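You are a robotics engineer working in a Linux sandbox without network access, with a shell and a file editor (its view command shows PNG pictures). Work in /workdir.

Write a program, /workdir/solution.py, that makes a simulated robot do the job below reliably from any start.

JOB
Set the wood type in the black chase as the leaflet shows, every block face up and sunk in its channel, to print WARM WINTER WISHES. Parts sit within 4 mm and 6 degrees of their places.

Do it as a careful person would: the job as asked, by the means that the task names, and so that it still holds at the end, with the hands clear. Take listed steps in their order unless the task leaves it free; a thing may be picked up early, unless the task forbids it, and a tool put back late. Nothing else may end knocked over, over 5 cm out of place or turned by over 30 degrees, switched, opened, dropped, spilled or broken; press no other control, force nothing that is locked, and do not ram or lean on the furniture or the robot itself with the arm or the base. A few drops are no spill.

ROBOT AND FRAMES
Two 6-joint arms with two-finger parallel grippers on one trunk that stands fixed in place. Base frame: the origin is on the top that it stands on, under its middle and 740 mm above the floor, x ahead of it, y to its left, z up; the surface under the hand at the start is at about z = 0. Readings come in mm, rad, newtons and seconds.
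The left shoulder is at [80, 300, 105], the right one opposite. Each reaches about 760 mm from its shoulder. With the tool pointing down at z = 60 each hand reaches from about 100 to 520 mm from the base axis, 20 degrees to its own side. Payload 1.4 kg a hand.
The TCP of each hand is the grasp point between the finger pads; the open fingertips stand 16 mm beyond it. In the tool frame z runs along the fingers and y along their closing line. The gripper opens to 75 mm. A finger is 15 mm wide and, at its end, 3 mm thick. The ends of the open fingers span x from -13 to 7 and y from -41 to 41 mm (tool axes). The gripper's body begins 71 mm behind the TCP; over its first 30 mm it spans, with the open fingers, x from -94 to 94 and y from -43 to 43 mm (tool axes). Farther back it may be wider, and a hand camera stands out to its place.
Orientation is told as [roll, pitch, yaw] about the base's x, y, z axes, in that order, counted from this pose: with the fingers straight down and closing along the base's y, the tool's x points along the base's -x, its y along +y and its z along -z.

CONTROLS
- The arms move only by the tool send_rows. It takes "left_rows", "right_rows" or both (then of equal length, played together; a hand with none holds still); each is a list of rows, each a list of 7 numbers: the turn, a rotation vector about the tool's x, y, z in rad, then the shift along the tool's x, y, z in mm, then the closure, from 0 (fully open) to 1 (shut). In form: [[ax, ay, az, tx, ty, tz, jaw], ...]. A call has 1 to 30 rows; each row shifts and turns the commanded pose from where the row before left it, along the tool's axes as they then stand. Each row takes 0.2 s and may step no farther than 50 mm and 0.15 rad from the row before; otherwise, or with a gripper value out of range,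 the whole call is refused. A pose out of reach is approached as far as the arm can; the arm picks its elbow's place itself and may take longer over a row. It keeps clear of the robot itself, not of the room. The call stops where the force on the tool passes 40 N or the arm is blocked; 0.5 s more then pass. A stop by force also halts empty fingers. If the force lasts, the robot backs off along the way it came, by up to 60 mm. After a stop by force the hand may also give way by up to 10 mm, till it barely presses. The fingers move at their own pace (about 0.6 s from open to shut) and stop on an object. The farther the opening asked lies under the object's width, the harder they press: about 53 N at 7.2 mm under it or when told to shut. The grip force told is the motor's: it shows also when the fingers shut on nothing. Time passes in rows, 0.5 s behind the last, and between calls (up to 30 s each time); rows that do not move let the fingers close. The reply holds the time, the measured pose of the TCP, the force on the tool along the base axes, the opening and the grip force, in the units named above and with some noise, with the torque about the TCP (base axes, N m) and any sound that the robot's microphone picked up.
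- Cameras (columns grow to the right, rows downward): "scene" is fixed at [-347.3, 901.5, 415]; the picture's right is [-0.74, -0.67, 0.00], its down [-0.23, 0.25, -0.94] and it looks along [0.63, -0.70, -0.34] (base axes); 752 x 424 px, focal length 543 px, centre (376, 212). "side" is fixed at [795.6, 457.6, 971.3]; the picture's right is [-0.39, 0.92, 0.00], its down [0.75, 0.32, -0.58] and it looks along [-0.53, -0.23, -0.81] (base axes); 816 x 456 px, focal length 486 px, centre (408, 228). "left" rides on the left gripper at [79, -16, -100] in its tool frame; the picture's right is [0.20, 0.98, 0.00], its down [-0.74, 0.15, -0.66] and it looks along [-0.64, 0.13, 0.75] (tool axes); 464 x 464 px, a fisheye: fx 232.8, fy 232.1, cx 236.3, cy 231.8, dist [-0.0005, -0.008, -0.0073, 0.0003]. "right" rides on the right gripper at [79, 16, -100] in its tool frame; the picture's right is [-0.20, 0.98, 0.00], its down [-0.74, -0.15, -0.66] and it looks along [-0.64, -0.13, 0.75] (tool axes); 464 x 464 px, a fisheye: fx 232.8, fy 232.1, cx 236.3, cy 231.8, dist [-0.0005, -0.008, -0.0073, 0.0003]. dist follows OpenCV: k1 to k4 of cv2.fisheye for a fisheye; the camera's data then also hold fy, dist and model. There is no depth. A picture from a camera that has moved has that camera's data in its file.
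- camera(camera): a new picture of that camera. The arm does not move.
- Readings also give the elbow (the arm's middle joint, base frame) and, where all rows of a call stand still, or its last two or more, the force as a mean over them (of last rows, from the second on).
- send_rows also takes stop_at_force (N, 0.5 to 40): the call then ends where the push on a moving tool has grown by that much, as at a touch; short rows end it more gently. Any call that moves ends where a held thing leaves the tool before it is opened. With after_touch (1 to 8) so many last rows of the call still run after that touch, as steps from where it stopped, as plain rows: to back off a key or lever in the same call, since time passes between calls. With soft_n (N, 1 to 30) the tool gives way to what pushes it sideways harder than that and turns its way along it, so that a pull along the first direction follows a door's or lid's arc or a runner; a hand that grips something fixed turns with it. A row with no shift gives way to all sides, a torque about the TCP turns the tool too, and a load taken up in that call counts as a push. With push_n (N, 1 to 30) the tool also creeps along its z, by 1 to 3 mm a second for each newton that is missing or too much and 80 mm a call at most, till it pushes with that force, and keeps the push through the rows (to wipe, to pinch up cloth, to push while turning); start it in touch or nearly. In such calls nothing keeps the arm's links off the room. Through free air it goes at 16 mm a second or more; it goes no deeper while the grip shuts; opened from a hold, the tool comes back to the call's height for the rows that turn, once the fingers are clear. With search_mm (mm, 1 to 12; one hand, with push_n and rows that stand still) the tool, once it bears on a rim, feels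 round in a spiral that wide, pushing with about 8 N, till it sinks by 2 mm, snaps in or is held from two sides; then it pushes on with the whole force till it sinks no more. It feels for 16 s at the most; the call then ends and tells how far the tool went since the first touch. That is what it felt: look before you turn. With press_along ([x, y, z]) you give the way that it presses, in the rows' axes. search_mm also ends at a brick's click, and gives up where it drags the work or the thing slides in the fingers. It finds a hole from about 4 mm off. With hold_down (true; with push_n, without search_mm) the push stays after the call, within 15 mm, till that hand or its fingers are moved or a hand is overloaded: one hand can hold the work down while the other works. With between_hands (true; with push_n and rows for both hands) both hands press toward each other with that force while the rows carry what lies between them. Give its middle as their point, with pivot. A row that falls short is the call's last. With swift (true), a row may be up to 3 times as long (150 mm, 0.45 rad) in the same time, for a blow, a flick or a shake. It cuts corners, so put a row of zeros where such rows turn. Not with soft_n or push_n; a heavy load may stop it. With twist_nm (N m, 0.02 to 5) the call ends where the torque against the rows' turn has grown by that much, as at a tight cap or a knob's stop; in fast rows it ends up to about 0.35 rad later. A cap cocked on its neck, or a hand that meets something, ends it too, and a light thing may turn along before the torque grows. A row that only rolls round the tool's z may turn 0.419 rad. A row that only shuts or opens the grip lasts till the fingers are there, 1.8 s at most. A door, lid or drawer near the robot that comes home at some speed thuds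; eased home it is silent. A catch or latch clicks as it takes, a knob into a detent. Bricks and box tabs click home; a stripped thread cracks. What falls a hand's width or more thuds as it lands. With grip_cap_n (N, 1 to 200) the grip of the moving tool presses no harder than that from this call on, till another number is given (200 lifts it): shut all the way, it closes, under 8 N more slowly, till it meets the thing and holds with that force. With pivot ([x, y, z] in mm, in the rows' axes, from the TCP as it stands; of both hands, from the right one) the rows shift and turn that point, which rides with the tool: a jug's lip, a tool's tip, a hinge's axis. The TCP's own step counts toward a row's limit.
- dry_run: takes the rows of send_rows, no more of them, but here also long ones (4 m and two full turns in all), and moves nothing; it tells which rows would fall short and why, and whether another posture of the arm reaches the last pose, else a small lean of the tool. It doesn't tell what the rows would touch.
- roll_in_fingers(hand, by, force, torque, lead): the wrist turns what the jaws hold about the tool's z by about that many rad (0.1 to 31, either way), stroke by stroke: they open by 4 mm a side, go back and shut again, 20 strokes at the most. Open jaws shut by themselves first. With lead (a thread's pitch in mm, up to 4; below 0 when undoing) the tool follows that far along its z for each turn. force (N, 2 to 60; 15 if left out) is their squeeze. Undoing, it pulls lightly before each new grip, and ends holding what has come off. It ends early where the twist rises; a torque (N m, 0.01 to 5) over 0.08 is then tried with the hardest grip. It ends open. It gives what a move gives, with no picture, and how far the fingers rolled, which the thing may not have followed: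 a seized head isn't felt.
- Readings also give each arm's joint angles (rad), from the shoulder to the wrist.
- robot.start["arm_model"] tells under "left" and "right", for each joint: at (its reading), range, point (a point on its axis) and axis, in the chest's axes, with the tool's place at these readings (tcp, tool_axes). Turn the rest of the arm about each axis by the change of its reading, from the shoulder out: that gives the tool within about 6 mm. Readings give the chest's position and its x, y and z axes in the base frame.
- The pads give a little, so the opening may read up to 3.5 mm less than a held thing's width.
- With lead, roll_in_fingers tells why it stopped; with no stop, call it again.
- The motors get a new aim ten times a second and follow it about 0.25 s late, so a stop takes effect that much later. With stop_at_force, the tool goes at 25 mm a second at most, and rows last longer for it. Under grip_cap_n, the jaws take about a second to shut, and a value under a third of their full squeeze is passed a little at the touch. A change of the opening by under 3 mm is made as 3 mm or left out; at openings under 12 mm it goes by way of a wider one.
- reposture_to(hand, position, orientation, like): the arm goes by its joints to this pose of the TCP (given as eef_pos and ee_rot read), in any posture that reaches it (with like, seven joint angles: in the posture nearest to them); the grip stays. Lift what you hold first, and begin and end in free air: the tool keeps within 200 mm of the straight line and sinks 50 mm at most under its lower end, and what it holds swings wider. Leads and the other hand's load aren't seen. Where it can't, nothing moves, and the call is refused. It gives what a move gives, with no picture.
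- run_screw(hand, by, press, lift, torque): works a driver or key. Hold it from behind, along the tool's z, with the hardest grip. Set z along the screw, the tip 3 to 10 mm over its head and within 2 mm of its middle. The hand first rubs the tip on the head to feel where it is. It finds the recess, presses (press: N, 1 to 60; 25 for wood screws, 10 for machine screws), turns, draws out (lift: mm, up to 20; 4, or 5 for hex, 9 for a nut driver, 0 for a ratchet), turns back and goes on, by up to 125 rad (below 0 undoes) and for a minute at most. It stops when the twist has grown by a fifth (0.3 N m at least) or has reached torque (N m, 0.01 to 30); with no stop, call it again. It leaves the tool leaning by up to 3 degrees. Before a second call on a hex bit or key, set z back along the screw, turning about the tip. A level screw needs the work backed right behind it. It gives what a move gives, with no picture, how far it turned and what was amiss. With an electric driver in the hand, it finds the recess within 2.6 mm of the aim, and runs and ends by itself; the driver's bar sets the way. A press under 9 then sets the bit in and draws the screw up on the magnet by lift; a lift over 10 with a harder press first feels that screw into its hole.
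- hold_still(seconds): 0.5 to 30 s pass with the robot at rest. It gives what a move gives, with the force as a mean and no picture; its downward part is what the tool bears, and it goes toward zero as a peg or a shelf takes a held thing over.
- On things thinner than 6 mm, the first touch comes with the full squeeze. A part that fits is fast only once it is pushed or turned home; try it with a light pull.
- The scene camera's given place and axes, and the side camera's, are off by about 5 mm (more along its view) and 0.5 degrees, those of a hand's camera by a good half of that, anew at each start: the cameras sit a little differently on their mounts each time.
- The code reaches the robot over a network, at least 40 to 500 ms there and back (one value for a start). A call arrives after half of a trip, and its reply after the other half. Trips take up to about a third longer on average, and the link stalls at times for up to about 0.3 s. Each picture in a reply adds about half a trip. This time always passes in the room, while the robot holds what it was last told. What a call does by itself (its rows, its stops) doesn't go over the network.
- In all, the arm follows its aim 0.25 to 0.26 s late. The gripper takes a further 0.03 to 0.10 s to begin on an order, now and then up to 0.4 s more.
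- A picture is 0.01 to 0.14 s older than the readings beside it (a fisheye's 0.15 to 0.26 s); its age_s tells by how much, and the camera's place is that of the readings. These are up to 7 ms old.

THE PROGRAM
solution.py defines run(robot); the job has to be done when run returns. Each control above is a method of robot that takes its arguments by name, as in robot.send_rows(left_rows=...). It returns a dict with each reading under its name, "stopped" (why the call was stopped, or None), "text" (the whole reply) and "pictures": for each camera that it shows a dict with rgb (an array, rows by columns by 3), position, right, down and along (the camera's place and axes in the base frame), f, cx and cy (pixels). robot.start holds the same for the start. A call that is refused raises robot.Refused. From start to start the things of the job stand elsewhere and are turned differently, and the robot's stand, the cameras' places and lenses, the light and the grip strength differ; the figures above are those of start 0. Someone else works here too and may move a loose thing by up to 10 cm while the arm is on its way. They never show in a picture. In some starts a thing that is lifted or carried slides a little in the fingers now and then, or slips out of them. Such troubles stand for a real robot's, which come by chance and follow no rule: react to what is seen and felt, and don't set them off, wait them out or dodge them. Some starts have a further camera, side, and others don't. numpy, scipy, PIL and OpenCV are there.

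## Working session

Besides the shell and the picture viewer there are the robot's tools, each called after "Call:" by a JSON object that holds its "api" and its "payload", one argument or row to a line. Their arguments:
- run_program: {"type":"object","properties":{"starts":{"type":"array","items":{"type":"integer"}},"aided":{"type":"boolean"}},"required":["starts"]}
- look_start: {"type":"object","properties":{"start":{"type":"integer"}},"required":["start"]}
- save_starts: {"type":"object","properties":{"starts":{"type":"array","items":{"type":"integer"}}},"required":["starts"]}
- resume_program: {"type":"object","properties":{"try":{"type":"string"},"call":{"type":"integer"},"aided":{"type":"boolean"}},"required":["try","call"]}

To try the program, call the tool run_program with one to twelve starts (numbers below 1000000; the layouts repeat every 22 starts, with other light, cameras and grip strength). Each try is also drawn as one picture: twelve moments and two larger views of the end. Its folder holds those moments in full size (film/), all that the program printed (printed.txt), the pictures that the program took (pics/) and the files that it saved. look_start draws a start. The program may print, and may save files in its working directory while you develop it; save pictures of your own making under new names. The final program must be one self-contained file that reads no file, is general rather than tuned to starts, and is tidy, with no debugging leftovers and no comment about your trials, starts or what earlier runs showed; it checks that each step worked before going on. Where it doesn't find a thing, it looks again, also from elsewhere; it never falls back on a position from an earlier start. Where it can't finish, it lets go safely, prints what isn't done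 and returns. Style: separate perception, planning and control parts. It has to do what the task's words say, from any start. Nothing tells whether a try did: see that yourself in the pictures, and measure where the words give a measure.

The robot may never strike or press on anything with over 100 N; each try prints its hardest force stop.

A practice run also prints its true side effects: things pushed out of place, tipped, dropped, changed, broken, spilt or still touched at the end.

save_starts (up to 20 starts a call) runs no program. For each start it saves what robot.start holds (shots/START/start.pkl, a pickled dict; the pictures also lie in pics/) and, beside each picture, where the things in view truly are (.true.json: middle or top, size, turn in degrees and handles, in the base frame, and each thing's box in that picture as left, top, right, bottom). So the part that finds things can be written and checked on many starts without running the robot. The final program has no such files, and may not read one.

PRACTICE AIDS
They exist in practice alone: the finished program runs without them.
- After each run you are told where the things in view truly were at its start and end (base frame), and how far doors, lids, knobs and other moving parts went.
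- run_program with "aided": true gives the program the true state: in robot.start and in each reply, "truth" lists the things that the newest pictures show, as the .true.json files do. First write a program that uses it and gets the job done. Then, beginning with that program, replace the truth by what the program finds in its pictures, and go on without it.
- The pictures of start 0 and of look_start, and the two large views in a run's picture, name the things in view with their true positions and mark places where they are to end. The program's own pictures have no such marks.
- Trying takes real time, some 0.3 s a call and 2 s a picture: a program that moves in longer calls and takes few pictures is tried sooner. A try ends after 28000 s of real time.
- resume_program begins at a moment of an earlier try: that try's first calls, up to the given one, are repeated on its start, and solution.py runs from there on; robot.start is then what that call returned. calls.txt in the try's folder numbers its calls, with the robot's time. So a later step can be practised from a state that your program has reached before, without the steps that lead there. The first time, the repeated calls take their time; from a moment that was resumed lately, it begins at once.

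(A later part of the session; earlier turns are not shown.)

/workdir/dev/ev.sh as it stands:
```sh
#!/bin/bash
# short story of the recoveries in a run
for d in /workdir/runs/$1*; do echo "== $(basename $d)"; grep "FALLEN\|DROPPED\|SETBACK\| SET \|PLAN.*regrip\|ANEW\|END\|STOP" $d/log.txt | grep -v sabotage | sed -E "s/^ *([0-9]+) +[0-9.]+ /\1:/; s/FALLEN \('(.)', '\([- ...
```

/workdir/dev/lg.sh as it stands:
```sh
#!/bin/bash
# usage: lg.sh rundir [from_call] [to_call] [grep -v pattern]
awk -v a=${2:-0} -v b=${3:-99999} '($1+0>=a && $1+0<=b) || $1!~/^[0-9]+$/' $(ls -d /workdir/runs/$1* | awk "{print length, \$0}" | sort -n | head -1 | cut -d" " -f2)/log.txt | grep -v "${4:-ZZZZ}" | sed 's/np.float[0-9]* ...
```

Call:
{"api": "run_program", "payload": {
  "starts": [120,121,122,123,124,125,126,127],
  "aided": true
}}

```text
start 120: the program ran to its end; ended at 1196 s after 894 calls; force stops 0; side effects: none; picture: runs/041_start120/film.png
truly, at the start (base frame, mm): diamond border block middle [452.0, 372.0, 12.0], turned 74.0 degrees; diamond border block middle [431.0, -282.0, 12.0], turned -95.0 degrees; star block middle [275.0, -149.0, 12.0], turned -99.0 degrees; letter w block middle [201.0, -303.0, 12.0], turned 38.0 degrees; letter a block middle [521.0, -266.0, 12.0], turned -47.0 degrees; letter r block middle [338.0, 289.0, 12.0], turned 136.0 degrees; letter m block middle [57.0, 114.0, 12.0], turned 62.0 degrees; star block middle [335.0, -271.0, 12.0], turned -82.0 degrees; letter w block middle [548.0, 319.0, 12.0], turned -113.0 degrees; letter i block middle [275.0, -268.0, 12.0], turned -114.0 degrees; letter n block middle [434.0, -444.0, 12.0], turned -23.0 degrees; letter t block middle [83.0, -10.0, 12.0],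 turned 180.0 degrees; letter e block middle [132.0, 187.0, 12.0], turned -90.0 degrees; letter r block middle [181.0, 402.0, 12.0], turned -116.0 degrees; letter w block middle [322.0, 193.0, 12.0], turned 139.0 degrees; letter i block middle [346.0, 422.0, 12.0], turned 153.0 degrees
truly, at the end (base frame, mm): diamond border block middle [437.0, 19.0, 15.0], turned -90.0 degrees; diamond border block middle [233.0, 20.0, 15.0], turned 90.0 degrees; star block middle [391.0, 105.0, 15.0], turned 90.0 degrees; letter w block middle [390.0, -32.0, 15.0], turned -90.0 degrees; letter a block middle [390.0, 5.0, 15.0], turned -90.0 degrees; letter r block middle [390.0, 38.0, 15.0], turned -90.0 degrees; letter m block middle [390.0, 73.0, 15.0], turned -90.0 degrees; star block middle [390.0, -65.0, 15.0], turned 90.0 degrees; letter w block middle [279.0, -42.0, 15.0], turned -90.0 degrees; letter i block middle [334.0, -19.0, 15.0], turned -90.0 degrees; letter n block middle [335.0, 6.0, 15.0], turned -90.0 degrees; letter t block middle [334.0, 40.0, 15.0], turned -91.0 degrees; letter e block middle [279.0, 64.0, 15.0], turned -91.0 degrees; letter r block middle [335.0, 96.0, 15.0], turned -91.0 degrees; letter w block middle [334.0, -49.0, 15.0], turned -90.0 degrees; letter i block middle [279.0, -12.0, 15.0], turned 90.0 degrees
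The form is set.

start 121: the program ran to its end; ended at 1247 s after 794 calls; force stops 0; side effects: none; picture: runs/041_start121/film.png
truly, at the start (base frame, mm): diamond border block middle [446.0, 237.0, 12.0], turned 120.0 degrees; diamond border block middle [476.0, -486.0, 12.0], turned 148.0 degrees; star block middle [288.0, -309.0, 12.0], turned 8.0 degrees; letter w block middle [346.0, -358.0, 12.0], turned 72.0 degrees; letter a block middle [157.0, -175.0, 12.0], turned -78.0 degrees; letter m block middle [269.0, 251.0, 12.0], turned -86.0 degrees; star block middle [475.0, -387.0, 12.0], turned -176.0 degrees; letter w block middle [341.0, 154.0, 12.0], turned -100.0 degrees; letter i block middle [119.0, -414.0, 12.0], turned 114.0 degrees; letter n block middle [260.0, -536.0, 12.0], turned 163.0 degrees; letter t block middle [250.0, -366.0, 12.0], turned -16.0 degrees; letter e block middle [151.0, 89.0, 12.0], turned 34.0 degrees; letter r block middle [85.0, 19.0, 12.0], turned 97.0 degrees; letter w block middle [86.0, -95.0, 12.0], turned 95.0 degrees; letter i block middle [206.0, 96.0, 12.0], turned 58.0 degrees; letter s block middle [215.0, 204.0, 12.0], turned -149.0 degrees
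truly, at the end (base frame, mm): diamond border block middle [232.0, -81.0, 15.0], turned -90.0 degrees; diamond border block middle [436.0, -79.0, 15.0], turned -90.0 degrees; star block middle [390.0, -165.0, 15.0], turned 90.0 degrees; letter w block middle [390.0, -132.0, 15.0], turned -90.0 degrees; letter a block middle [391.0, -95.0, 15.0], turned -90.0 degrees; letter r block middle [335.0, -4.0, 15.0], turned -90.0 degrees; letter m block middle [390.0, -27.0, 15.0], turned -90.0 degrees; star block middle [390.0, 5.0, 15.0], turned -90.0 degrees; letter w block middle [280.0, -142.0, 15.0], turned -90.0 degrees; letter i block middle [280.0, -112.0, 15.0], turned -90.0 degrees; letter n block middle [334.0, -94.0, 15.0], turned -90.0 degrees; letter t block middle [336.0, -59.0, 15.0], turned -90.0 degrees; letter e block middle [335.0, -32.0, 15.0], turned -90.0 degrees; letter r block middle [391.0, -62.0, 15.0], turned -90.0 degrees; letter w block middle [335.0, -149.0, 15.0], turned -90.0 degrees; letter i block middle [334.0, -119.0, 15.0], turned 90.0 degrees
The form is set.

start 122: the program ran to its end; ended at 1033 s after 744 calls; force stops 0; side effects: none; picture: runs/041_start122/film.png
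truly, at the start (base frame, mm): diamond border block middle [438.0, 278.0, 12.0], turned -90.0 degrees; diamond border block middle [523.0, -298.0, 12.0], turned 139.0 degrees; star block middle [444.0, -405.0, 12.0], turned -120.0 degrees; letter w block middle [297.0, -332.0, 12.0], turned 1.0 degrees; letter a block middle [229.0, -202.0, 12.0], turned -134.0 degrees; letter r block middle [609.0, 291.0, 12.0], turned 86.0 degrees; letter m block middle [169.0, 40.0, 12.0], turned -86.0 degrees; star block middle [100.0, -68.0, 12.0], turned 110.0 degrees; letter w block middle [372.0, 424.0, 12.0], turned 36.0 degrees; letter i block middle [356.0, -176.0, 12.0], turned 134.0 degrees; letter n block middle [105.0, 9.0, 12.0], turned 76.0 degrees; letter t block middle [167.0, -88.0, 12.0], turned -97.0 degrees; letter e block middle [320.0, 171.0, 12.0], turned 79.0 degrees; letter r block middle [155.0, 225.0, 12.0], turned 133.0 degrees; letter w block middle [217.0, 334.0, 12.0], turned 98.0 degrees; letter i block middle [220.0, 178.0, 12.0], turned 24.0 degrees
truly, at the end (base frame, mm): diamond border block middle [437.0, 20.0, 15.0], turned -90.0 degrees; diamond border block middle [232.0, 20.0, 15.0], turned -90.0 degrees; star block middle [390.0, -65.0, 15.0], turned 90.0 degrees; letter w block middle [280.0, -42.0, 15.0], turned -90.0 degrees; letter a block middle [390.0, 5.0, 15.0], turned -90.0 degrees; letter r block middle [335.0, 96.0, 15.0], turned -90.0 degrees; letter m block middle [391.0, 73.0, 15.0], turned -91.0 degrees; star block middle [391.0, 105.0, 15.0], turned 89.0 degrees; letter w block middle [335.0, -49.0, 15.0], turned -90.0 degrees; letter i block middle [334.0, -19.0, 15.0], turned -90.0 degrees; letter n block middle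 [335.0, 6.0, 15.0], turned -90.0 degrees; letter t block middle [334.0, 40.0, 15.0], turned -90.0 degrees; letter e block middle [335.0, 68.0, 15.0], turned -90.0 degrees; letter r block middle [390.0, 38.0, 15.0], turned -90.0 degrees; letter w block middle [390.0, -32.0, 15.0], turned -90.0 degrees; letter i block middle [279.0, -12.0, 15.0], turned -90.0 degrees
The form is set.

start 123: the program ran to its end; ended at 1213 s after 818 calls; force stops 0; side effects: none; picture: runs/041_start123/film.png
truly, at the start (base frame, mm): diamond border block middle [386.0, 114.0, 12.0], turned -2.0 degrees; diamond border block middle [355.0, -476.0, 12.0], turned 17.0 degrees; star block middle [152.0, -351.0, 12.0], turned 21.0 degrees; letter w block middle [423.0, -376.0, 12.0], turned -4.0 degrees; letter a block middle [262.0, -547.0, 12.0], turned -82.0 degrees; letter r block middle [292.0, 177.0, 12.0], turned -83.0 degrees; letter m block middle [123.0, 25.0, 12.0], turned 42.0 degrees; star block middle [310.0, -295.0, 12.0], turned -63.0 degrees; letter w block middle [374.0, 309.0, 12.0], turned 111.0 degrees; letter i block middle [281.0, -225.0, 12.0], turned 89.0 degrees; letter n block middle [117.0, -135.0, 12.0], turned -43.0 degrees; letter t block middle [482.0, -369.0, 12.0], turned 163.0 degrees; letter e block middle [131.0, -64.0, 12.0], turned 27.0 degrees; letter r block middle [144.0, 281.0, 12.0], turned -23.0 degrees; letter w block middle [89.0, 150.0, 12.0], turned -132.0 degrees; letter i block middle [466.0, 73.0, 12.0], turned 70.0 degrees
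truly, at the end (base frame, mm): diamond border block middle [233.0, -81.0, 15.0], turned -90.0 degrees; diamond border block middle [437.0, -79.0, 15.0], turned -90.0 degrees; star block middle [390.0, 5.0, 15.0], turned -90.0 degrees; letter w block middle [391.0, -132.0, 15.0], turned -90.0 degrees; letter a block middle [390.0, -95.0, 15.0], turned -90.0 degrees; letter r block middle [391.0, -62.0, 15.0], turned -90.0 degrees; letter m block middle [390.0, -27.0, 15.0], turned -90.0 degrees; star block middle [391.0, -165.0, 15.0], turned 90.0 degrees; letter w block middle [280.0, -142.0, 15.0], turned -90.0 degrees; letter i block middle [334.0, -119.0, 15.0], turned -90.0 degrees; letter n block middle [334.0, -94.0, 15.0], turned -90.0 degrees; letter t block middle [334.0, -59.0, 15.0], turned -90.0 degrees; letter e block middle [280.0, -36.0, 15.0], turned -90.0 degrees; letter r block middle [334.0, -4.0, 15.0], turned -90.0 degrees; letter w block middle [335.0, -149.0, 15.0], turned -90.0 degrees; letter i block middle [279.0, -112.0, 15.0], turned 90.0 degrees
The form is set.

start 124: the program ran to its end; ended at 1441 s after 979 calls; force stops 0; side effects: none; picture: runs/041_start124/film.png
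truly, at the start (base frame, mm): diamond border block middle [419.0, 464.0, 12.0], turned -93.0 degrees; diamond border block middle [515.0, -97.0, 12.0], turned -51.0 degrees; star block middle [250.0, -135.0, 12.0], turned 70.0 degrees; letter w block middle [447.0, 41.0, 12.0], turned -140.0 degrees; letter a block middle [343.0, -199.0, 12.0], turned -171.0 degrees; letter r block middle [340.0, 544.0, 12.0], turned 143.0 degrees; letter m block middle [65.0, 478.0, 12.0], turned 136.0 degrees; star block middle [417.0, -198.0, 12.0], turned 17.0 degrees; letter w block middle [279.0, 409.0, 12.0], turned -28.0 degrees; letter i block middle [137.0, -112.0, 12.0], turned 77.0 degrees; letter n block middle [222.0, -62.0, 12.0], turned -12.0 degrees; letter t block middle [222.0, 59.0, 12.0], turned 77.0 degrees; letter e block middle [184.0, 488.0, 12.0], turned 23.0 degrees; letter r block middle [146.0, 294.0, 12.0], turned -114.0 degrees; letter w block middle [135.0, 683.0, 12.0], turned -32.0 degrees; letter i block middle [516.0, 618.0, 12.0], turned 148.0 degrees
truly, at the end (base frame, mm): diamond border block middle [437.0, 221.0, 15.0], turned -90.0 degrees; diamond border block middle [232.0, 219.0, 15.0], turned 90.0 degrees; star block middle [391.0, 135.0, 15.0], turned 90.0 degrees; letter w block middle [280.0, 158.0, 15.0], turned -90.0 degrees; letter a block middle [391.0, 205.0, 15.0], turned -90.0 degrees; letter r block middle [390.0, 238.0, 15.0], turned -90.0 degrees; letter m block middle [390.0, 273.0, 15.0], turned -90.0 degrees; star block middle [390.0, 305.0, 15.0], turned 90.0 degrees; letter w block middle [390.0, 168.0, 15.0], turned -90.0 degrees; letter i block middle [335.0, 181.0, 15.0], turned 90.0 degrees; letter n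 block middle [335.0, 206.0, 15.0], turned -90.0 degrees; letter t block middle [335.0, 240.0, 15.0], turned -89.0 degrees; letter e block middle [335.0, 268.0, 15.0], turned -90.0 degrees; letter r block middle [334.0, 296.0, 15.0], turned -90.0 degrees; letter w block middle [335.0, 151.0, 15.0], turned -90.0 degrees; letter i block middle [280.0, 188.0, 15.0], turned 90.0 degrees
near border: the block does not sit in its place; trying again
near border: the block does not sit in its place; trying again
The form is set.

start 125: the program ran to its end; ended at 1226 s after 769 calls; force stops 0; side effects: none; picture: runs/041_start125/film.png
truly, at the start (base frame, mm): diamond border block middle [472.0, 538.0, 12.0], turned -120.0 degrees; diamond border block middle [431.0, -98.0, 12.0], turned -88.0 degrees; star block middle [233.0, -211.0, 12.0], turned -85.0 degrees; letter w block middle [377.0, 36.0, 12.0], turned -72.0 degrees; letter a block middle [105.0, 97.0, 12.0], turned 63.0 degrees; letter r block middle [306.0, 524.0, 12.0], turned 157.0 degrees; letter m block middle [322.0, 458.0, 12.0], turned -82.0 degrees; star block middle [287.0, -12.0, 12.0], turned 175.0 degrees; letter w block middle [266.0, 638.0, 12.0], turned -165.0 degrees; letter i block middle [219.0, -62.0, 12.0], turned 152.0 degrees; letter n block middle [293.0, 71.0, 12.0], turned -101.0 degrees; letter t block middle [201.0, 40.0, 12.0], turned 67.0 degrees; letter e block middle [217.0, 462.0, 12.0], turned -27.0 degrees; letter r block middle [137.0, 576.0, 12.0], turned 91.0 degrees; letter w block middle [324.0, 388.0, 12.0], turned 31.0 degrees; letter i block middle [153.0, 205.0, 12.0], turned -58.0 degrees
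truly, at the end (base frame, mm): diamond border block middle [437.0, 219.0, 15.0], turned 90.0 degrees; diamond border block middle [232.0, 219.0, 15.0], turned -90.0 degrees; star block middle [390.0, 305.0, 15.0], turned -90.0 degrees; letter w block middle [335.0, 151.0, 15.0], turned -90.0 degrees; letter a block middle [390.0, 205.0, 15.0], turned -90.0 degrees; letter r block middle [391.0, 238.0, 15.0], turned -90.0 degrees; letter m block middle [391.0, 273.0, 15.0], turned -90.0 degrees; star block middle [390.0, 135.0, 15.0], turned 90.0 degrees; letter w block middle [279.0, 158.0, 15.0], turned -90.0 degrees; letter i block middle [335.0, 181.0, 15.0], turned 90.0 degrees; letter n block middle [335.0, 206.0, 15.0], turned -90.0 degrees; letter t block middle [335.0, 241.0, 15.0], turned -90.0 degrees; letter e block middle [335.0, 268.0, 15.0], turned -90.0 degrees; letter r block middle [335.0, 296.0, 15.0], turned -90.0 degrees; letter w block middle [390.0, 168.0, 15.0], turned -90.0 degrees; letter i block middle [280.0, 188.0, 15.0], turned -90.0 degrees
The form is set.

start 126: the program ran to its end; ended at 1079 s after 786 calls; force stops 0; side effects: none; picture: runs/041_start126/film.png
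truly, at the start (base frame, mm): diamond border block middle [524.0, 482.0, 12.0], turned 45.0 degrees; diamond border block middle [261.0, -342.0, 12.0], turned -147.0 degrees; star block middle [133.0, 208.0, 12.0], turned -30.0 degrees; letter w block middle [242.0, -97.0, 12.0], turned 49.0 degrees; letter a block middle [378.0, -153.0, 12.0], turned -131.0 degrees; letter r block middle [116.0, 425.0, 12.0], turned -143.0 degrees; letter m block middle [355.0, 447.0, 12.0], turned 73.0 degrees; star block middle [394.0, -79.0, 12.0], turned 163.0 degrees; letter w block middle [286.0, 301.0, 12.0], turned -126.0 degrees; letter i block middle [342.0, -52.0, 12.0], turned -12.0 degrees; letter n block middle [114.0, -116.0, 12.0], turned -163.0 degrees; letter t block middle [463.0, -158.0, 12.0], turned -62.0 degrees; letter e block middle [46.0, 171.0, 12.0], turned -12.0 degrees; letter r block middle [155.0, 564.0, 12.0], turned 15.0 degrees; letter w block middle [336.0, 372.0, 12.0], turned 179.0 degrees; letter i block middle [97.0, 516.0, 12.0], turned -94.0 degrees
truly, at the end (base frame, mm): diamond border block middle [437.0, 119.0, 15.0], turned -90.0 degrees; diamond border block middle [233.0, 121.0, 15.0], turned -90.0 degrees; star block middle [391.0, 205.0, 15.0], turned -90.0 degrees; letter w block middle [391.0, 68.0, 15.0], turned -90.0 degrees; letter a block middle [391.0, 105.0, 15.0], turned -90.0 degrees; letter r block middle [335.0, 196.0, 15.0], turned -90.0 degrees; letter m block middle [390.0, 173.0, 15.0], turned -90.0 degrees; star block middle [390.0, 35.0, 15.0], turned -90.0 degrees; letter w block middle [336.0, 51.0, 15.0], turned -90.0 degrees; letter i block middle [280.0, 88.0, 15.0], turned 90.0 degrees; letter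 n block middle [335.0, 106.0, 15.0], turned -90.0 degrees; letter t block middle [335.0, 141.0, 15.0], turned -90.0 degrees; letter e block middle [279.0, 164.0, 15.0], turned -90.0 degrees; letter r block middle [391.0, 138.0, 15.0], turned -90.0 degrees; letter w block middle [280.0, 58.0, 15.0], turned -90.0 degrees; letter i block middle [335.0, 81.0, 15.0], turned 90.0 degrees
The form is set.

start 127: the program ran to its end; ended at 1117 s after 787 calls; force stops 0; side effects: none; picture: runs/041_start127/film.png
truly, at the start (base frame, mm): diamond border block middle [544.0, 314.0, 12.0], turned 159.0 degrees; diamond border block middle [466.0, -359.0, 12.0], turned -79.0 degrees; star block middle [198.0, -394.0, 12.0], turned -33.0 degrees; letter w block middle [373.0, -371.0, 12.0], turned -66.0 degrees; letter a block middle [306.0, -133.0, 12.0], turned 172.0 degrees; letter r block middle [274.0, 303.0, 12.0], turned 177.0 degrees; letter m block middle [182.0, 258.0, 12.0], turned -105.0 degrees; star block middle [120.0, -171.0, 12.0], turned -64.0 degrees; letter w block middle [394.0, 288.0, 12.0], turned 100.0 degrees; letter i block middle [246.0, -273.0, 12.0], turned 97.0 degrees; letter n block middle [149.0, -302.0, 12.0], turned -127.0 degrees; letter t block middle [324.0, -224.0, 12.0], turned -68.0 degrees; letter e block middle [86.0, 105.0, 12.0], turned 53.0 degrees; letter r block middle [148.0, 123.0, 12.0], turned -178.0 degrees; letter w block middle [366.0, 443.0, 12.0], turned -145.0 degrees; letter i block middle [182.0, 347.0, 12.0], turned 106.0 degrees
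truly, at the end (base frame, mm): diamond border block middle [437.0, 19.0, 15.0], turned 90.0 degrees; diamond border block middle [233.0, 19.0, 15.0], turned 90.0 degrees; star block middle [390.0, -65.0, 15.0], turned 90.0 degrees; letter w block middle [334.0, -49.0, 15.0], turned -90.0 degrees; letter a block middle [390.0, 5.0, 15.0], turned -90.0 degrees; letter r block middle [335.0, 96.0, 15.0], turned -90.0 degrees; letter m block middle [391.0, 73.0, 15.0], turned -90.0 degrees; star block middle [391.0, 105.0, 15.0], turned -90.0 degrees; letter w block middle [390.0, -32.0, 15.0], turned -90.0 degrees; letter i block middle [335.0, -19.0, 15.0], turned -90.0 degrees; letter n block middle [334.0, 6.0, 15.0], turned -90.0 degrees; letter t block middle [335.0, 41.0, 15.0], turned -90.0 degrees; letter e block middle [280.0, 64.0, 15.0], turned -90.0 degrees; letter r block middle [390.0, 38.0, 15.0], turned -90.0 degrees; letter w block middle [280.0, -42.0, 15.0], turned -90.0 degrees; letter i block middle [280.0, -12.0, 15.0], turned -90.0 degrees
The form is set.
```

```bash
cd /workdir/dev; cat y6.py | head -30; python3 y6.py 041 2>&1 | tail -25; ./ev.sh 041_start124 | cut -c1-900; cat lq.sh
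```

```text
import glob,re,sys,collections
# attempts per slot: count the 'held' lines between a set-PLAN and its SET
C=collections.defaultdict(list)
for d in sorted(sum([glob.glob(f'/workdir/runs/{r}_start*') for r in sys.argv[1:]],[])):
    try: ls=open(d+'/log.txt').read().split('\n')
    except: continue
    n=collections.Counter(); cur=None
    for l in ls:
        m=re.search(r"PLAN (.*?) \('\w+', '(set|regrip)'",l)
        if m: cur=(m[1],m[2]=='set')
        if 'SETBACK' in l and cur: cur=(cur[0],False)
        if ' held ' in l and cur and cur[1]: n[cur[0]]+=1
        m=re.search(r" SET (.*?) \(",l)
        if m and cur and m[1]==cur[0] and n[m[1]]: C[m[1]].append((n.pop(m[1]),d.split('/')[-1]))
for k,v in C.items():
    a=[x for x,_ in v]; print(f"{k:14s} n={len(a)} first={sum(x==1 for x in a)} more:",' '.join(f"{x}@{r[1:3]}_{r.split('start')[1]}" for x,r in v if x>1))
far border     n=8 first=7 more: 2@41_122
near border    n=8 first=7 more: 3@41_124
* of *WARM*    n=16 first=16 more: 
W of *WARM*    n=8 first=8 more: 
A of *WARM*    n=8 first=8 more: 
R of *WARM*    n=8 first=8 more: 
M of *WARM*    n=8 first=8 more: 
W of WINTER    n=8 first=8 more: 
I of WINTER    n=8 first=8 more: 
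N of WINTER    n=8 first=8 more: 
T of WINTER    n=8 first=8 more: 
E of WINTER    n=8 first=8 more: 
R of WINTER    n=8 first=7 more: 3@41_124
W of WISHES    n=8 first=8 more: 
I of WISHES    n=8 first=8 more: 
S of WISHES    n=16 first=16 more: 
H of WISHES    n=8 first=8 more: 
E of WISHES    n=8 first=8 more: 
== 041_start124
108:SET far bord >r(0,0) 167:!the block does not sit in its place 197:!the block does not sit in its place 223:SET near bor >r(0,0) 274:SET * of *WA 299:SET W of *WA >r(0,0) 351:SET A of *WA 377:SET R of *WA 404:SET M of *WA >r(0,0) 455:SET * of *WA 495:SET W of WIN 527:SET I of WIN 556:SET N of WIN 586:SET T of WIN 615:SET E of WIN >l(0,0) 693:SET R of WIN 738:SET W of WIS >l(0,0) 790:SET I of WIS >r(0,0) 845:SET S of WIS >l(0,0) 890:SET H of WIS 915:SET E of WIS >l(0,0) 962:SET S of WIS 979:END cpu 67 pics 118 rss 310 
#!/bin/bash
# like lg.sh, without the joint errors
W=${W:-200} ./lg.sh "$1" "$2" "$3" "${4:-open\|sight\|chase}" | sed -E 's/\[ *-?[0-9]+( +-?[0-9]+){5}\] F/F/'
```

```bash
cd /workdir/dev; W=170 ./lq.sh 041_start124 140 225 | cut -c1-190 | head -90
```

```text
 140 234.2 mv r 17 [ 204. -353. 88.] err [-0.5 -0.3 2.6] F [3.5, -0.4, 1.7] w 75.0 
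 142 238.2 mv l 13 [130. 34. 54.] err [-0.6 2.4 -2.2] F [-0.5, 4.3, -0.3] w 74.8 
 146 242.0 mv l 2 [129. 30. 48.] err [ 0.6 -0.5 2. ] F [0.6, 0.4, 1.3] w 34.8 
 148 244.0 mv l 4 [128. 33. 28.] err [-0.5 1.7 0.1] F [1.3, -1.0, 1.0] w 34.8 
 151 247.6 mv l 6 [129. 34. 66.] err [ 2.1 1.3 -1. ] F [0.0, 0.0, -3.0] w 16.0 
 153 250.8 mv l 9 [240. 222. 67.] err [0.8 0.5 0.6] F [2.1, -1.9, 0.0] w 16.0 
 154 250.8 held = True (0.2 0.2 0.2 | -0.0 0.1 -0.0) nominal (2.2 0.2 0.5 | -0.0 0.1 -0.0)
 156 253.7 mv l 3 [238. 227. 59.] err [ 0.4 0.1 -1.9] F [0.8, 0.2, 0.9] w 16.0 
 157 255.2 mv l 3 [237. 227. 47.] err [-0.7 -0.1 -1.4] F [-0.5, 1.7, 1.7] w 16.0 T
 158 260.4 mv l 21 [240. 227. 36.] err [-0.4 6.2 3.8] F [-3.4, 1.0, 3.8] w 16.0 T
 160 262.6 mv l 1 [240. 227. 36.] err [-0.3 5.8 3.7] F [-2.2, -0.8, 6.1] w 16.0 T
 162 265.7 mv l 5 [239. 225. 54.] err [-1.1 1.1 -1.7] F [-0.2, -0.9, -2.0] w 28.8 T
 166 271.5 mv l 8 [286. 168. 102.] err [-2.9 0.3 -1.2] F [0.3, 0.0, -1.9] w 74.4 
 167 271.5 SETBACK <run_path>.Setback: the block does not sit in its place
 168 273.9 mv l 2 [285. 169. 102.] err [-1.5 1.1 -1.1] F [1.4, 0.4, -1.5] w 74.4 T
 169 274.9 anchor left [ 2. 4. 7. -6. -3. 7.]
 169 274.9 PLAN near border ('left', 'set', (0.2), '(240.4 226.0 23.0 | -4.1 4.5 -90.8)', '->', '(241.4 218.0 15.2 | 0.0 0.0 89.0)', 'grip', '(-1.0 0.0 15.0 | 180.0 0.0 0
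 171 281.9 mv l 26 [241. 227. 56.] err [-0.1 1.3 -2.7] F [-1.1, 0.2, 0.9] w 74.4 
 175 285.8 mv l 2 [239. 227. 55.] err [-0.8 0.1 0. ] F [2.8, -1.0, 0.7] w 34.4 
 176 287.6 mv l 4 [239. 230. 36.] err [-0.1 1.2 -0.3] F [-0.2, -1.4, 2.1] w 34.4 T
 179 291.2 mv l 6 [240. 230. 72.] err [-1.4 0.3 -1.6] F [-0.2, -1.1, -2.3] w 16.0 
 182 299.2 mv l 29 [242. 216. 66.] err [0.7 0.5 0.1] F [3.0, -1.1, 0.3] w 16.0 
 183 299.2 held = True (1.2 -0.4 0.6 | 0.0 -0.6 -0.3) nominal (2.8 -0.4 1.1 | 0.0 -0.6 -0.3)
 185 302.1 mv l 3 [237. 222. 58.] err [-0.2 0.9 -2.3] F [0.6, 1.1, 0.6] w 16.0 
 187 304.2 mv l 1 [237. 222. 61.] err [-0.9 1.2 -0.3] F [1.7, 0.1, -0.8] w 16.0 T
 188 305.8 mv l 3 [237. 222. 45.] err [-0.9 0.9 -2.5] F [0.5, 0.8, 2.1] w 16.0 T
 189 310.9 mv l 21 [240. 218. 34.] err [0.7 3.4 2.1] F [-3.2, -0.7, 2.3] w 16.0 T
 190 312.1 mv l 1 [240. 218. 34.] err [0.5 3. 1.9] F [-2.3, -2.0, 5.6] w 16.0 T
 192 315.2 mv l 5 [239. 218. 55.] err [-0.5 0.8 -1. ] F [-0.2, -0.5, -2.6] w 28.8 T
 196 321.0 mv l 8 [288. 169. 100.] err [-1.2 1.7 -2.3] F [0.7, -1.1, -0.7] w 74.8 
 197 321.0 SETBACK <run_path>.Setback: the block does not sit in its place
 198 323.4 mv l 2 [287. 170. 101.] err [-1. 1.1 -2.3] F [-0.7, 0.4, -1.5] w 74.8 T
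 199 324.3 anchor left [ -3. 5. 12. -11. -1. 9.]
 199 324.3 PLAN near border ('left', 'set', (0.8), '(241.2 223.1 22.9 | 4.3 -4.4 89.5)', '->', '(241.9 218.7 15.2 | 0.0 0.0 89.3)', 'grip', '(-26.0 0.0 15.0 | 180.0 0.0 0
 201 327.9 mv l 9 [242. 197. 57.] err [ 0.2 1.2 -1.2] F [-2.4, 2.8, -1.4] w 74.8 
 205 331.9 mv l 2 [241. 196. 54.] err [0.9 0.6 0.3] F [1.0, 0.5, 1.9] w 34.8 
 206 333.7 mv l 4 [240. 197. 35.] err [0.7 0.2 0.3] F [0.5, 0.4, 3.4] w 34.8 T
 209 337.3 mv l 6 [241. 196. 72.] err [ 0.4 -0.9 -1.2] F [0.5, 1.4, -2.9] w 16.0 
 211 339.5 mv l 4 [243. 194. 67.] err [1.2 0.5 0.4] F [2.1, -3.2, 0.1] w 16.0 
 212 339.5 held = True (-0.8 -0.2 0.2 | 0.0 0.9 0.0) nominal (-1.4 -0.2 -0.3 | 0.0 0.9 0.0)
 214 342.4 mv l 3 [237. 201. 58.] err [-0.1 0.2 -2.7] F [-1.6, 1.8, 0.0] w 16.0 
 216 344.5 mv l 1 [237. 201. 60.] err [-0.2 0.3 -1.4] F [1.8, -0.7, -1.1] w 16.0 T
 217 346.1 mv l 3 [236. 199. 46.] err [-1. -1.9 -1.4] F [1.9, 0.7, 1.0] w 16.0 T
 218 351.3 mv l 21 [240. 194. 33.] err [ 0.3 -0.4 0.7] F [-3.7, 1.0, 2.2] w 16.0 T
 219 352.4 mv l 1 [240. 194. 33.] err [ 0.3 -0.7 0.6] F [-0.3, 0.3, 5.0] w 16.0 T
 221 355.5 mv l 5 [242. 194. 55.] err [-0.3 0.2 -0.7] F [0.4, -0.4, -2.1] w 28.8 T
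 223 357.1 SET near border (-0.8 0.0 0.0 | 0.0 0.0 180.0)
 223 357.1 PLAN * of *WARM* ('right', 'regrip', (4.2), '(252.2 -137.4 11.5 | 0.0 0.0 68.5)', '->', '(149.4 93.6 11.5 | 0.0 0.0 180.0)', 'grip', '(1.0 0.0 15.0 | 180.0 0.0
 225 363.0 mv l 13 [216. 360. 87.] err [-0.2 1.7 0.6] F [2.3, -0.2, -0.1] w 75.0 
```

```bash
cd /workdir/dev; python3 build.py final; cat build.py; wc /workdir/solution.py; cd ..; cat src/j_control.py; sed -n 1,30p src/b_glyphs.py | cut -c1-140
```

```text
import glob,sys
txt=''.join(open(f).read() for f in sorted(glob.glob('/workdir/src/*.py')))
open('/workdir/dev/sol.py','w').write(txt)
if 'trace' in sys.argv: open('/workdir/solution.py','w').write(txt+open('/workdir/dev/trace.py').read()+''.join(open(a).read() for a in sys.argv[2:]))
if 'final' in sys.argv: open('/workdir/solution.py','w').write(txt)
  2650  17279 142372 /workdir/solution.py


# ======================================================================================
# Control
# ======================================================================================

class Setback(Exception):
    """Something did not go as planned; another try may do it."""


class Blocked(Setback):
    """A move was not begun, as its way is not free."""


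class Jammed(Setback):
    """Something is in the way in a channel."""


FINGERS_DOWN = np.diag([-1.0, 1.0, -1.0])  # the tool's axes when its orientation reads zero


def read_pose(reply, side):
    pose = shift(*reply[f"{side}_eef_pos"])
    pose[:3, :3] = Rotation.from_euler("xyz", reply[f"{side}_ee_rot"]).as_matrix() @ FINGERS_DOWN
    return pose


class Lead:
    """How far each joint's command has to lie ahead of its reading, for sag and friction; learnt from the moves."""

    FRICTION = np.array([3.5, 13, 8, 9, 8, 7]) * 1e-3
    SCATTER = 0.003

    def __init__(self, chain):
        self.chain = chain
        self.information = np.tile(np.diag(1 / np.square([0.006, 0.01, 0.003, 0.002])), (6, 1, 1))
        self.evidence = self.information[:, 2] * self.FRICTION[:, None]

    def terms(self, joints, pulling):
        twists = self.chain.twists(joints)
        lever = (twists[:3].T + np.cross(twists[3:].T, self.chain.tool(joints)[:3, 3]))[:, Z] / 300
        return np.stack([np.ones(6), lever, pulling, pulling * lever], 1)

    def needed(self, joints, pulling):
        weights = np.linalg.solve(self.information, self.evidence[..., None])[..., 0]
        return (weights * self.terms(joints, pulling)).sum(1)

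    def learn(self, command, joints, pulling, moved):
        terms = self.terms(joints, pulling) * moved[:, None] / self.SCATTER
        self.information += terms[:, :, None] * terms[:, None]
        self.evidence += terms * (command - joints)[:, None] / self.SCATTER


class Arm:
    """One arm with its gripper and camera. Joint angles are those that the arm reads, poses are true ones."""

    ROW_SHIFT, ROW_TURN, ROWS_A_CALL = 48.0, 0.145, 30
    LEAST_MOVE = 0.0015  # of a joint
    GREATEST_MISS = (0.02, 0.045, 0.045, 0.045, 0.045, 0.03)  # that sag and friction account for

    def __init__(self, robot, side):
        self.robot, self.side = robot, side
        self.model = ArmModel(side, robot.start["pictures"][side], read_pose(robot.start, side))
        self.chain = self.model.chain
        self.lead = Lead(self.chain)
        self.closure = 0.0
        self.barred = []  # poses, as read, that the robot has refused
        self.read(robot.start)
        self.command, self.pulling = self.joints.copy(), np.zeros(6)

    def read(self, reply):
        self.joints = self.chain.joints(read_pose(reply, self.side))
        self.opening = reply[f"{self.side}_gripper_width"]

    @property
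    def tool(self):
        return self.model.tool(self.joints)

    def look(self):
        return self.model.view(self.robot.camera(camera=self.side)["pictures"][self.side], self.opening)

    def anchor(self):
        """Rows are steps from the pose last commanded: make sure which that is. Only in free air."""
        pose = self.chain.tool(self.command)
        angles = Rotation.from_matrix(pose[:3, :3] @ FINGERS_DOWN).as_euler("xyz")
        try:
            self.read(self.robot.reposture_to(hand=self.side, position=pose[:3, 3].tolist(), orientation=angles.tolist()))
        except self.robot.Refused:
            self.guess_command()

    def guess_command(self):
        self.pulling = np.zeros(6)
        self.command = self.joints + self.lead.needed(self.joints, self.pulling)

    def rows(self, poses):
        return [[*np.roll(to_step(inv(a) @ b), 3).tolist(), self.closure] for a, b in zip(poses, poses[1:])]

    def still(self, count):
        return [[0.0] * 6 + [self.closure]] * count

    def rehearse(self, poses):
        """Ask the robot whether it would go through these commanded poses."""
        poses = poses[np.unique(np.linspace(0, len(poses) - 1, self.ROWS_A_CALL + 1).round().astype(int))]
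        try:
            verdict = self.robot.dry_run(**{f"{self.side}_rows": self.rows(poses)})["text"]
        except self.robot.Refused as refusal:
            raise Blocked("the way is too long") from refusal
        short = re.findall(r"\d+", verdict.split("(")[0]) if "fall short" in verdict else []
        if short and (int(short[0]) > 1 or int(short[-1]) == len(poses) - 1):
            self.barred += [poses[int(row)] for row in short]
            raise Blocked(f"the {self.side} arm would come too near the robot itself")

    def send(self, rows):
        for first in range(0, len(rows), self.ROWS_A_CALL):
            reply = self.robot.send_rows(**{f"{self.side}_rows": rows[first:first + self.ROWS_A_CALL]})
            self.read(reply)
            if reply["stopped"] or "out of reach" in reply["text"]:
                self.guess_command()
                raise Setback(f"the {self.side} arm stopped short: {reply['stopped'] or 'out of reach'}")

    def follow(self, path, rest=1, touches=False):
        """Lead the joints through these angles, a row or more for each, and rest; whether they got about there."""
        command, pulling, reached, travelled = self.command, self.pulling, self.joints, np.zeros(6)
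        poses = [self.chain.tool(command)]
        for joints in path:
            moves = np.abs(joints - reached) > self.LEAST_MOVE
            before, pulling = pulling, np.where(moves, np.sign(joints - reached), pulling)
            travelled = travelled * (pulling == before) + moves * np.abs(joints - reached)
            ahead = np.clip(joints + self.lead.needed(joints, pulling), Chain.LOW + 0.003, Chain.HIGH - 0.003)
            command, reached = np.where(moves, ahead, command), np.where(moves, joints, reached)
            first, last = poses[-1], self.chain.tool(command)
            step = to_step(inv(first) @ last)
            count = int(max(norm(step[:3]) / self.ROW_SHIFT, norm(step[3:]) / self.ROW_TURN)) + 1
            poses += [blend(first, last, part) for part in np.linspace(0, 1, count + 1)[1:]]
        if not touches:
            self.rehearse(np.array(poses))
        self.command, self.pulling = command, pulling
        self.send(self.rows(poses) + self.still(rest))
        arrived = (np.abs(self.joints - path[-1]) < self.GREATEST_MISS).all()
        if arrived and not touches:
            self.lead.learn(command, self.joints, pulling, travelled > 0.015)
        return arrived

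    def travel(self, path):
        """Go along a finely spaced way through free air at a brisk pace, easing in and out."""
        tools = self.chain.tool(path)
        turns = Rotation.from_matrix(tools[:, :3, :3])
        effort = np.maximum(norm(np.diff(tools[:, :3, 3], axis=0), axis=1) / 40,
                            (turns[:-1].inv() * turns[1:]).magnitude() / 0.125)
        effort = np.r_[0, np.cumsum(effort + 1e-9)]
        count = int(effort[-1]) + 1
        marks = np.unique(np.r_[0.35, np.arange(1, count + 1), count - 0.45, count - 0.12]) * effort[-1] / count
        if not self.follow(np.stack([np.interp(marks, effort, angles) for angles in path.T], 1), rest=2):
            self.anchor()

    def move(self, tools, **how):
        self.follow(self.model.joints(np.array(tools), nearest=True), **how)

    def glide(self, tool, step=9.0, **how):
        """Go straight to a pose."""
        start = self.tool
        count = int(norm((tool - start)[:3, 3]) / step) + 1
        self.move([blend(start, tool, part) for part in np.r_[np.arange(1, count), count - 0.3, count] / count], **how)

    def miss(self, tool, tolerance):
        """How far the tool is off a pose, as a vector; if that is much, once it has stopped creeping."""
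        for _ in range(4):
            before = self.tool
            if norm((before - tool)[:3, 3]) > tolerance:
                self.send(self.still(1))
            if norm((self.tool - before)[:3, 3]) < 1:
                break
        return (self.tool - tool)[:3, 3]

    def settle(self, tool, tolerance, tries=3, free=False):
        """Correct what is left of a move, more boldly in free air; gives the miss that remains."""
        goal = aim = self.model.joints(tool, nearest=True)
        for _ in range(tries):
            if norm(self.miss(tool, tolerance)) <= tolerance:
                break
            reach = 0.06 if free else 0.02
            aim = aim + 0.4 * np.clip(goal - self.joints, -reach, reach)
            self.follow([aim], touches=True)
            tolerance += 0.4
        return (self.tool - tool)[:3, 3]

    def set_opening(self, opening):
        closure = float(np.clip(1 - opening / FULL_OPENING, 0, 1))
        if closure != self.closure:
            self.closure = closure
            self.send(self.still(2))
# The type as seen from above: width, ink, and the outlines of the face as x, y, x, y, ...
TYPE_CASE = {
    "=": (190, GREEN, [np.add(((-7.20, 0), (0, 6.40), (7.20, 0), (0, -6.40)), (17.00 * k, 0)) for k in range(-5, 6)]),
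    "*": (22, RED, [(0, 15.4, 2.6, 3.5, 10, 0, 2.6, -3.5, 0, -15.4, -2.6, -3.5, -10, 0, -2.6, 3.5)]),
    "A": (30, BLACK, [(-6.3, 15.5, 6.3, 15.5, 12.4, -9.5, 13.9, -9.5, 13.9, -15.5, 1.4, -15.5, 1.4, -9.5, 3.4, -9.5,
          2.8, -6, -2.2, -6, -2.6, -9.5, -0.6, -9.5, -0.6, -15.5, -13.9, -15.5, -13.9, -9.5, -12.6, -9.5), (0.5, 7,
          2.1, -1.5, -1.2, -1.5)]),
    "E": (26, BLACK, [(-12.2, 15.5, 12.2, 15.5, 12.2, 9.5, 10.2, 9.5, 10.2, -9.5, 12.2, -9.5, 12.2, -15.5, -12.2,
          -15.5, -12.2, -2.6, -4.4, -2.6, -4, -8.5, 0.2, -8.5, 0.2, -2.4, -3, -2, -3, 2.8, 0.2, 3.2, 0.2, 8.5, -4,
          8.5, -4.4, 3.6, -12.2, 3.6)]),
    "H": (31, BLACK, [(2.2, 3, 2.2, 9.1, 0.6, 9.1, 0.6, 15.6, 14.5, 15.6, 14.5, 9.1, 12.7, 9.1, 12.7, -9.1, 14.5,
          -9.1, 14.5, -15.6, 0.6, -15.6, 0.6, -9.1, 2.2, -9.1, 2.2, -3, -2.2, -3, -2.2, -9.1, -0.6, -9.1, -0.6, -15.6,
          -14.5, -15.6, -14.5, -9.1, -12.7, -9.1, -12.7, 9.1, -14.5, 9.1, -14.5, 15.6, -0.6, 15.6, -0.6, 9.1, -2.2,
          9.1, -2.2, 3)]),
    "I": (16, BLACK, [(7.1, 15.5, 7.1, 9.5, 5.2, 9.5, 5.2, -9.5, 7.1, -9.5, 7.1, -15.5, -7.1, -15.5, -7.1, -9.5, -5.2,
          -9.5, -5.2, 9.5, -7.1, 9.5, -7.1, 15.5)]),
    "M": (41, BLACK, [(-19.8, 15.5, -4.6, 15.5, -0.3, 4.5, 3.8, 15.5, 19.8, 15.5, 19.8, 9.5, 18, 9.5, 18, -9.5, 19.8,
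          -9.5, 19.8, -15.5, 8.2, -15.5, 8.2, -9.5, 9.8, -9.5, 9.5, 4, 3.2, -15.5, -1.7, -15.5, -7.8, 4, -8, -9.5,
          -6.4, -9.5, -6.4, -15.5, -19.8, -15.5, -19.8, -9.5, -18, -9.5, -18, 9.5, -19.8, 9.5)]),
    "N": (34, BLACK, [(-16.2, 15.5, -4.6, 15.5, -4.6, 9.5, -6.2, 9.5, -6.2, 0.5, 3.4, 15.5, 16.2, 15.5, 16.2, 9.5,
          14.3, 9.5, 14.3, -9.5, 16.2, -9.5, 16.2, -15.5, 4.6, -15.5, 4.6, -9.5, 6.2, -9.5, 6.2, 1.5, -4.4, -15.5,
          -14.4, -15.5, -14.4, 9.5, -16.2, 9.5)]),
    "R": (29, BLACK, [(13.8, 15.5, 13.8, 9.5, 12, 9.5, 12, -9.5, 13.8, -9.5, 13.8, -15.5, -0.2, -15.5, -0.2, -9.5,
          1.6, -9.5, 1.6, -3, -0.8, -3, -2, -4.8, -2, -15.5, -13.8, -15.5, -13.8, -9.5, -12, -9.5, -11.3, -3.5, -8.8,
          -1, -11.2, 2, -12, 6, -11.4, 10, -9.4, 13.2, -6, 15, -3, 15.5), (1.6, 8.6, 1.6, 2.6, -1, 2.8, -2, 4.5, -2,
          7, -1, 8.4)]),
    "S": (25, BLACK, [(11.1, -13.5, 5.2, -15.3, -1.1, -15.7, -6.1, -14.5, -9.5, -12, -11.3, -8.4, -11.4, -3.4, -10.2,
          -0.4, -7.7, 2.3, -0.6, 5.9, 0.7, 7, -1.7, 7.6, -3.4, 5.6, -10.2, 6.1, -10.2, 13.1, -4.9, 15.2, 1.5, 15.6, 7,
          14.3, 10.4, 11.3, 11.5, 7, 11.2, 3.1, 10.1, 0.5, 7.2, -2.5, 0.5, -5.6, -0.5, -7.3, 1.8, -7.8, 3.2, -5.4,
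          11.1, -5.8)]),
```

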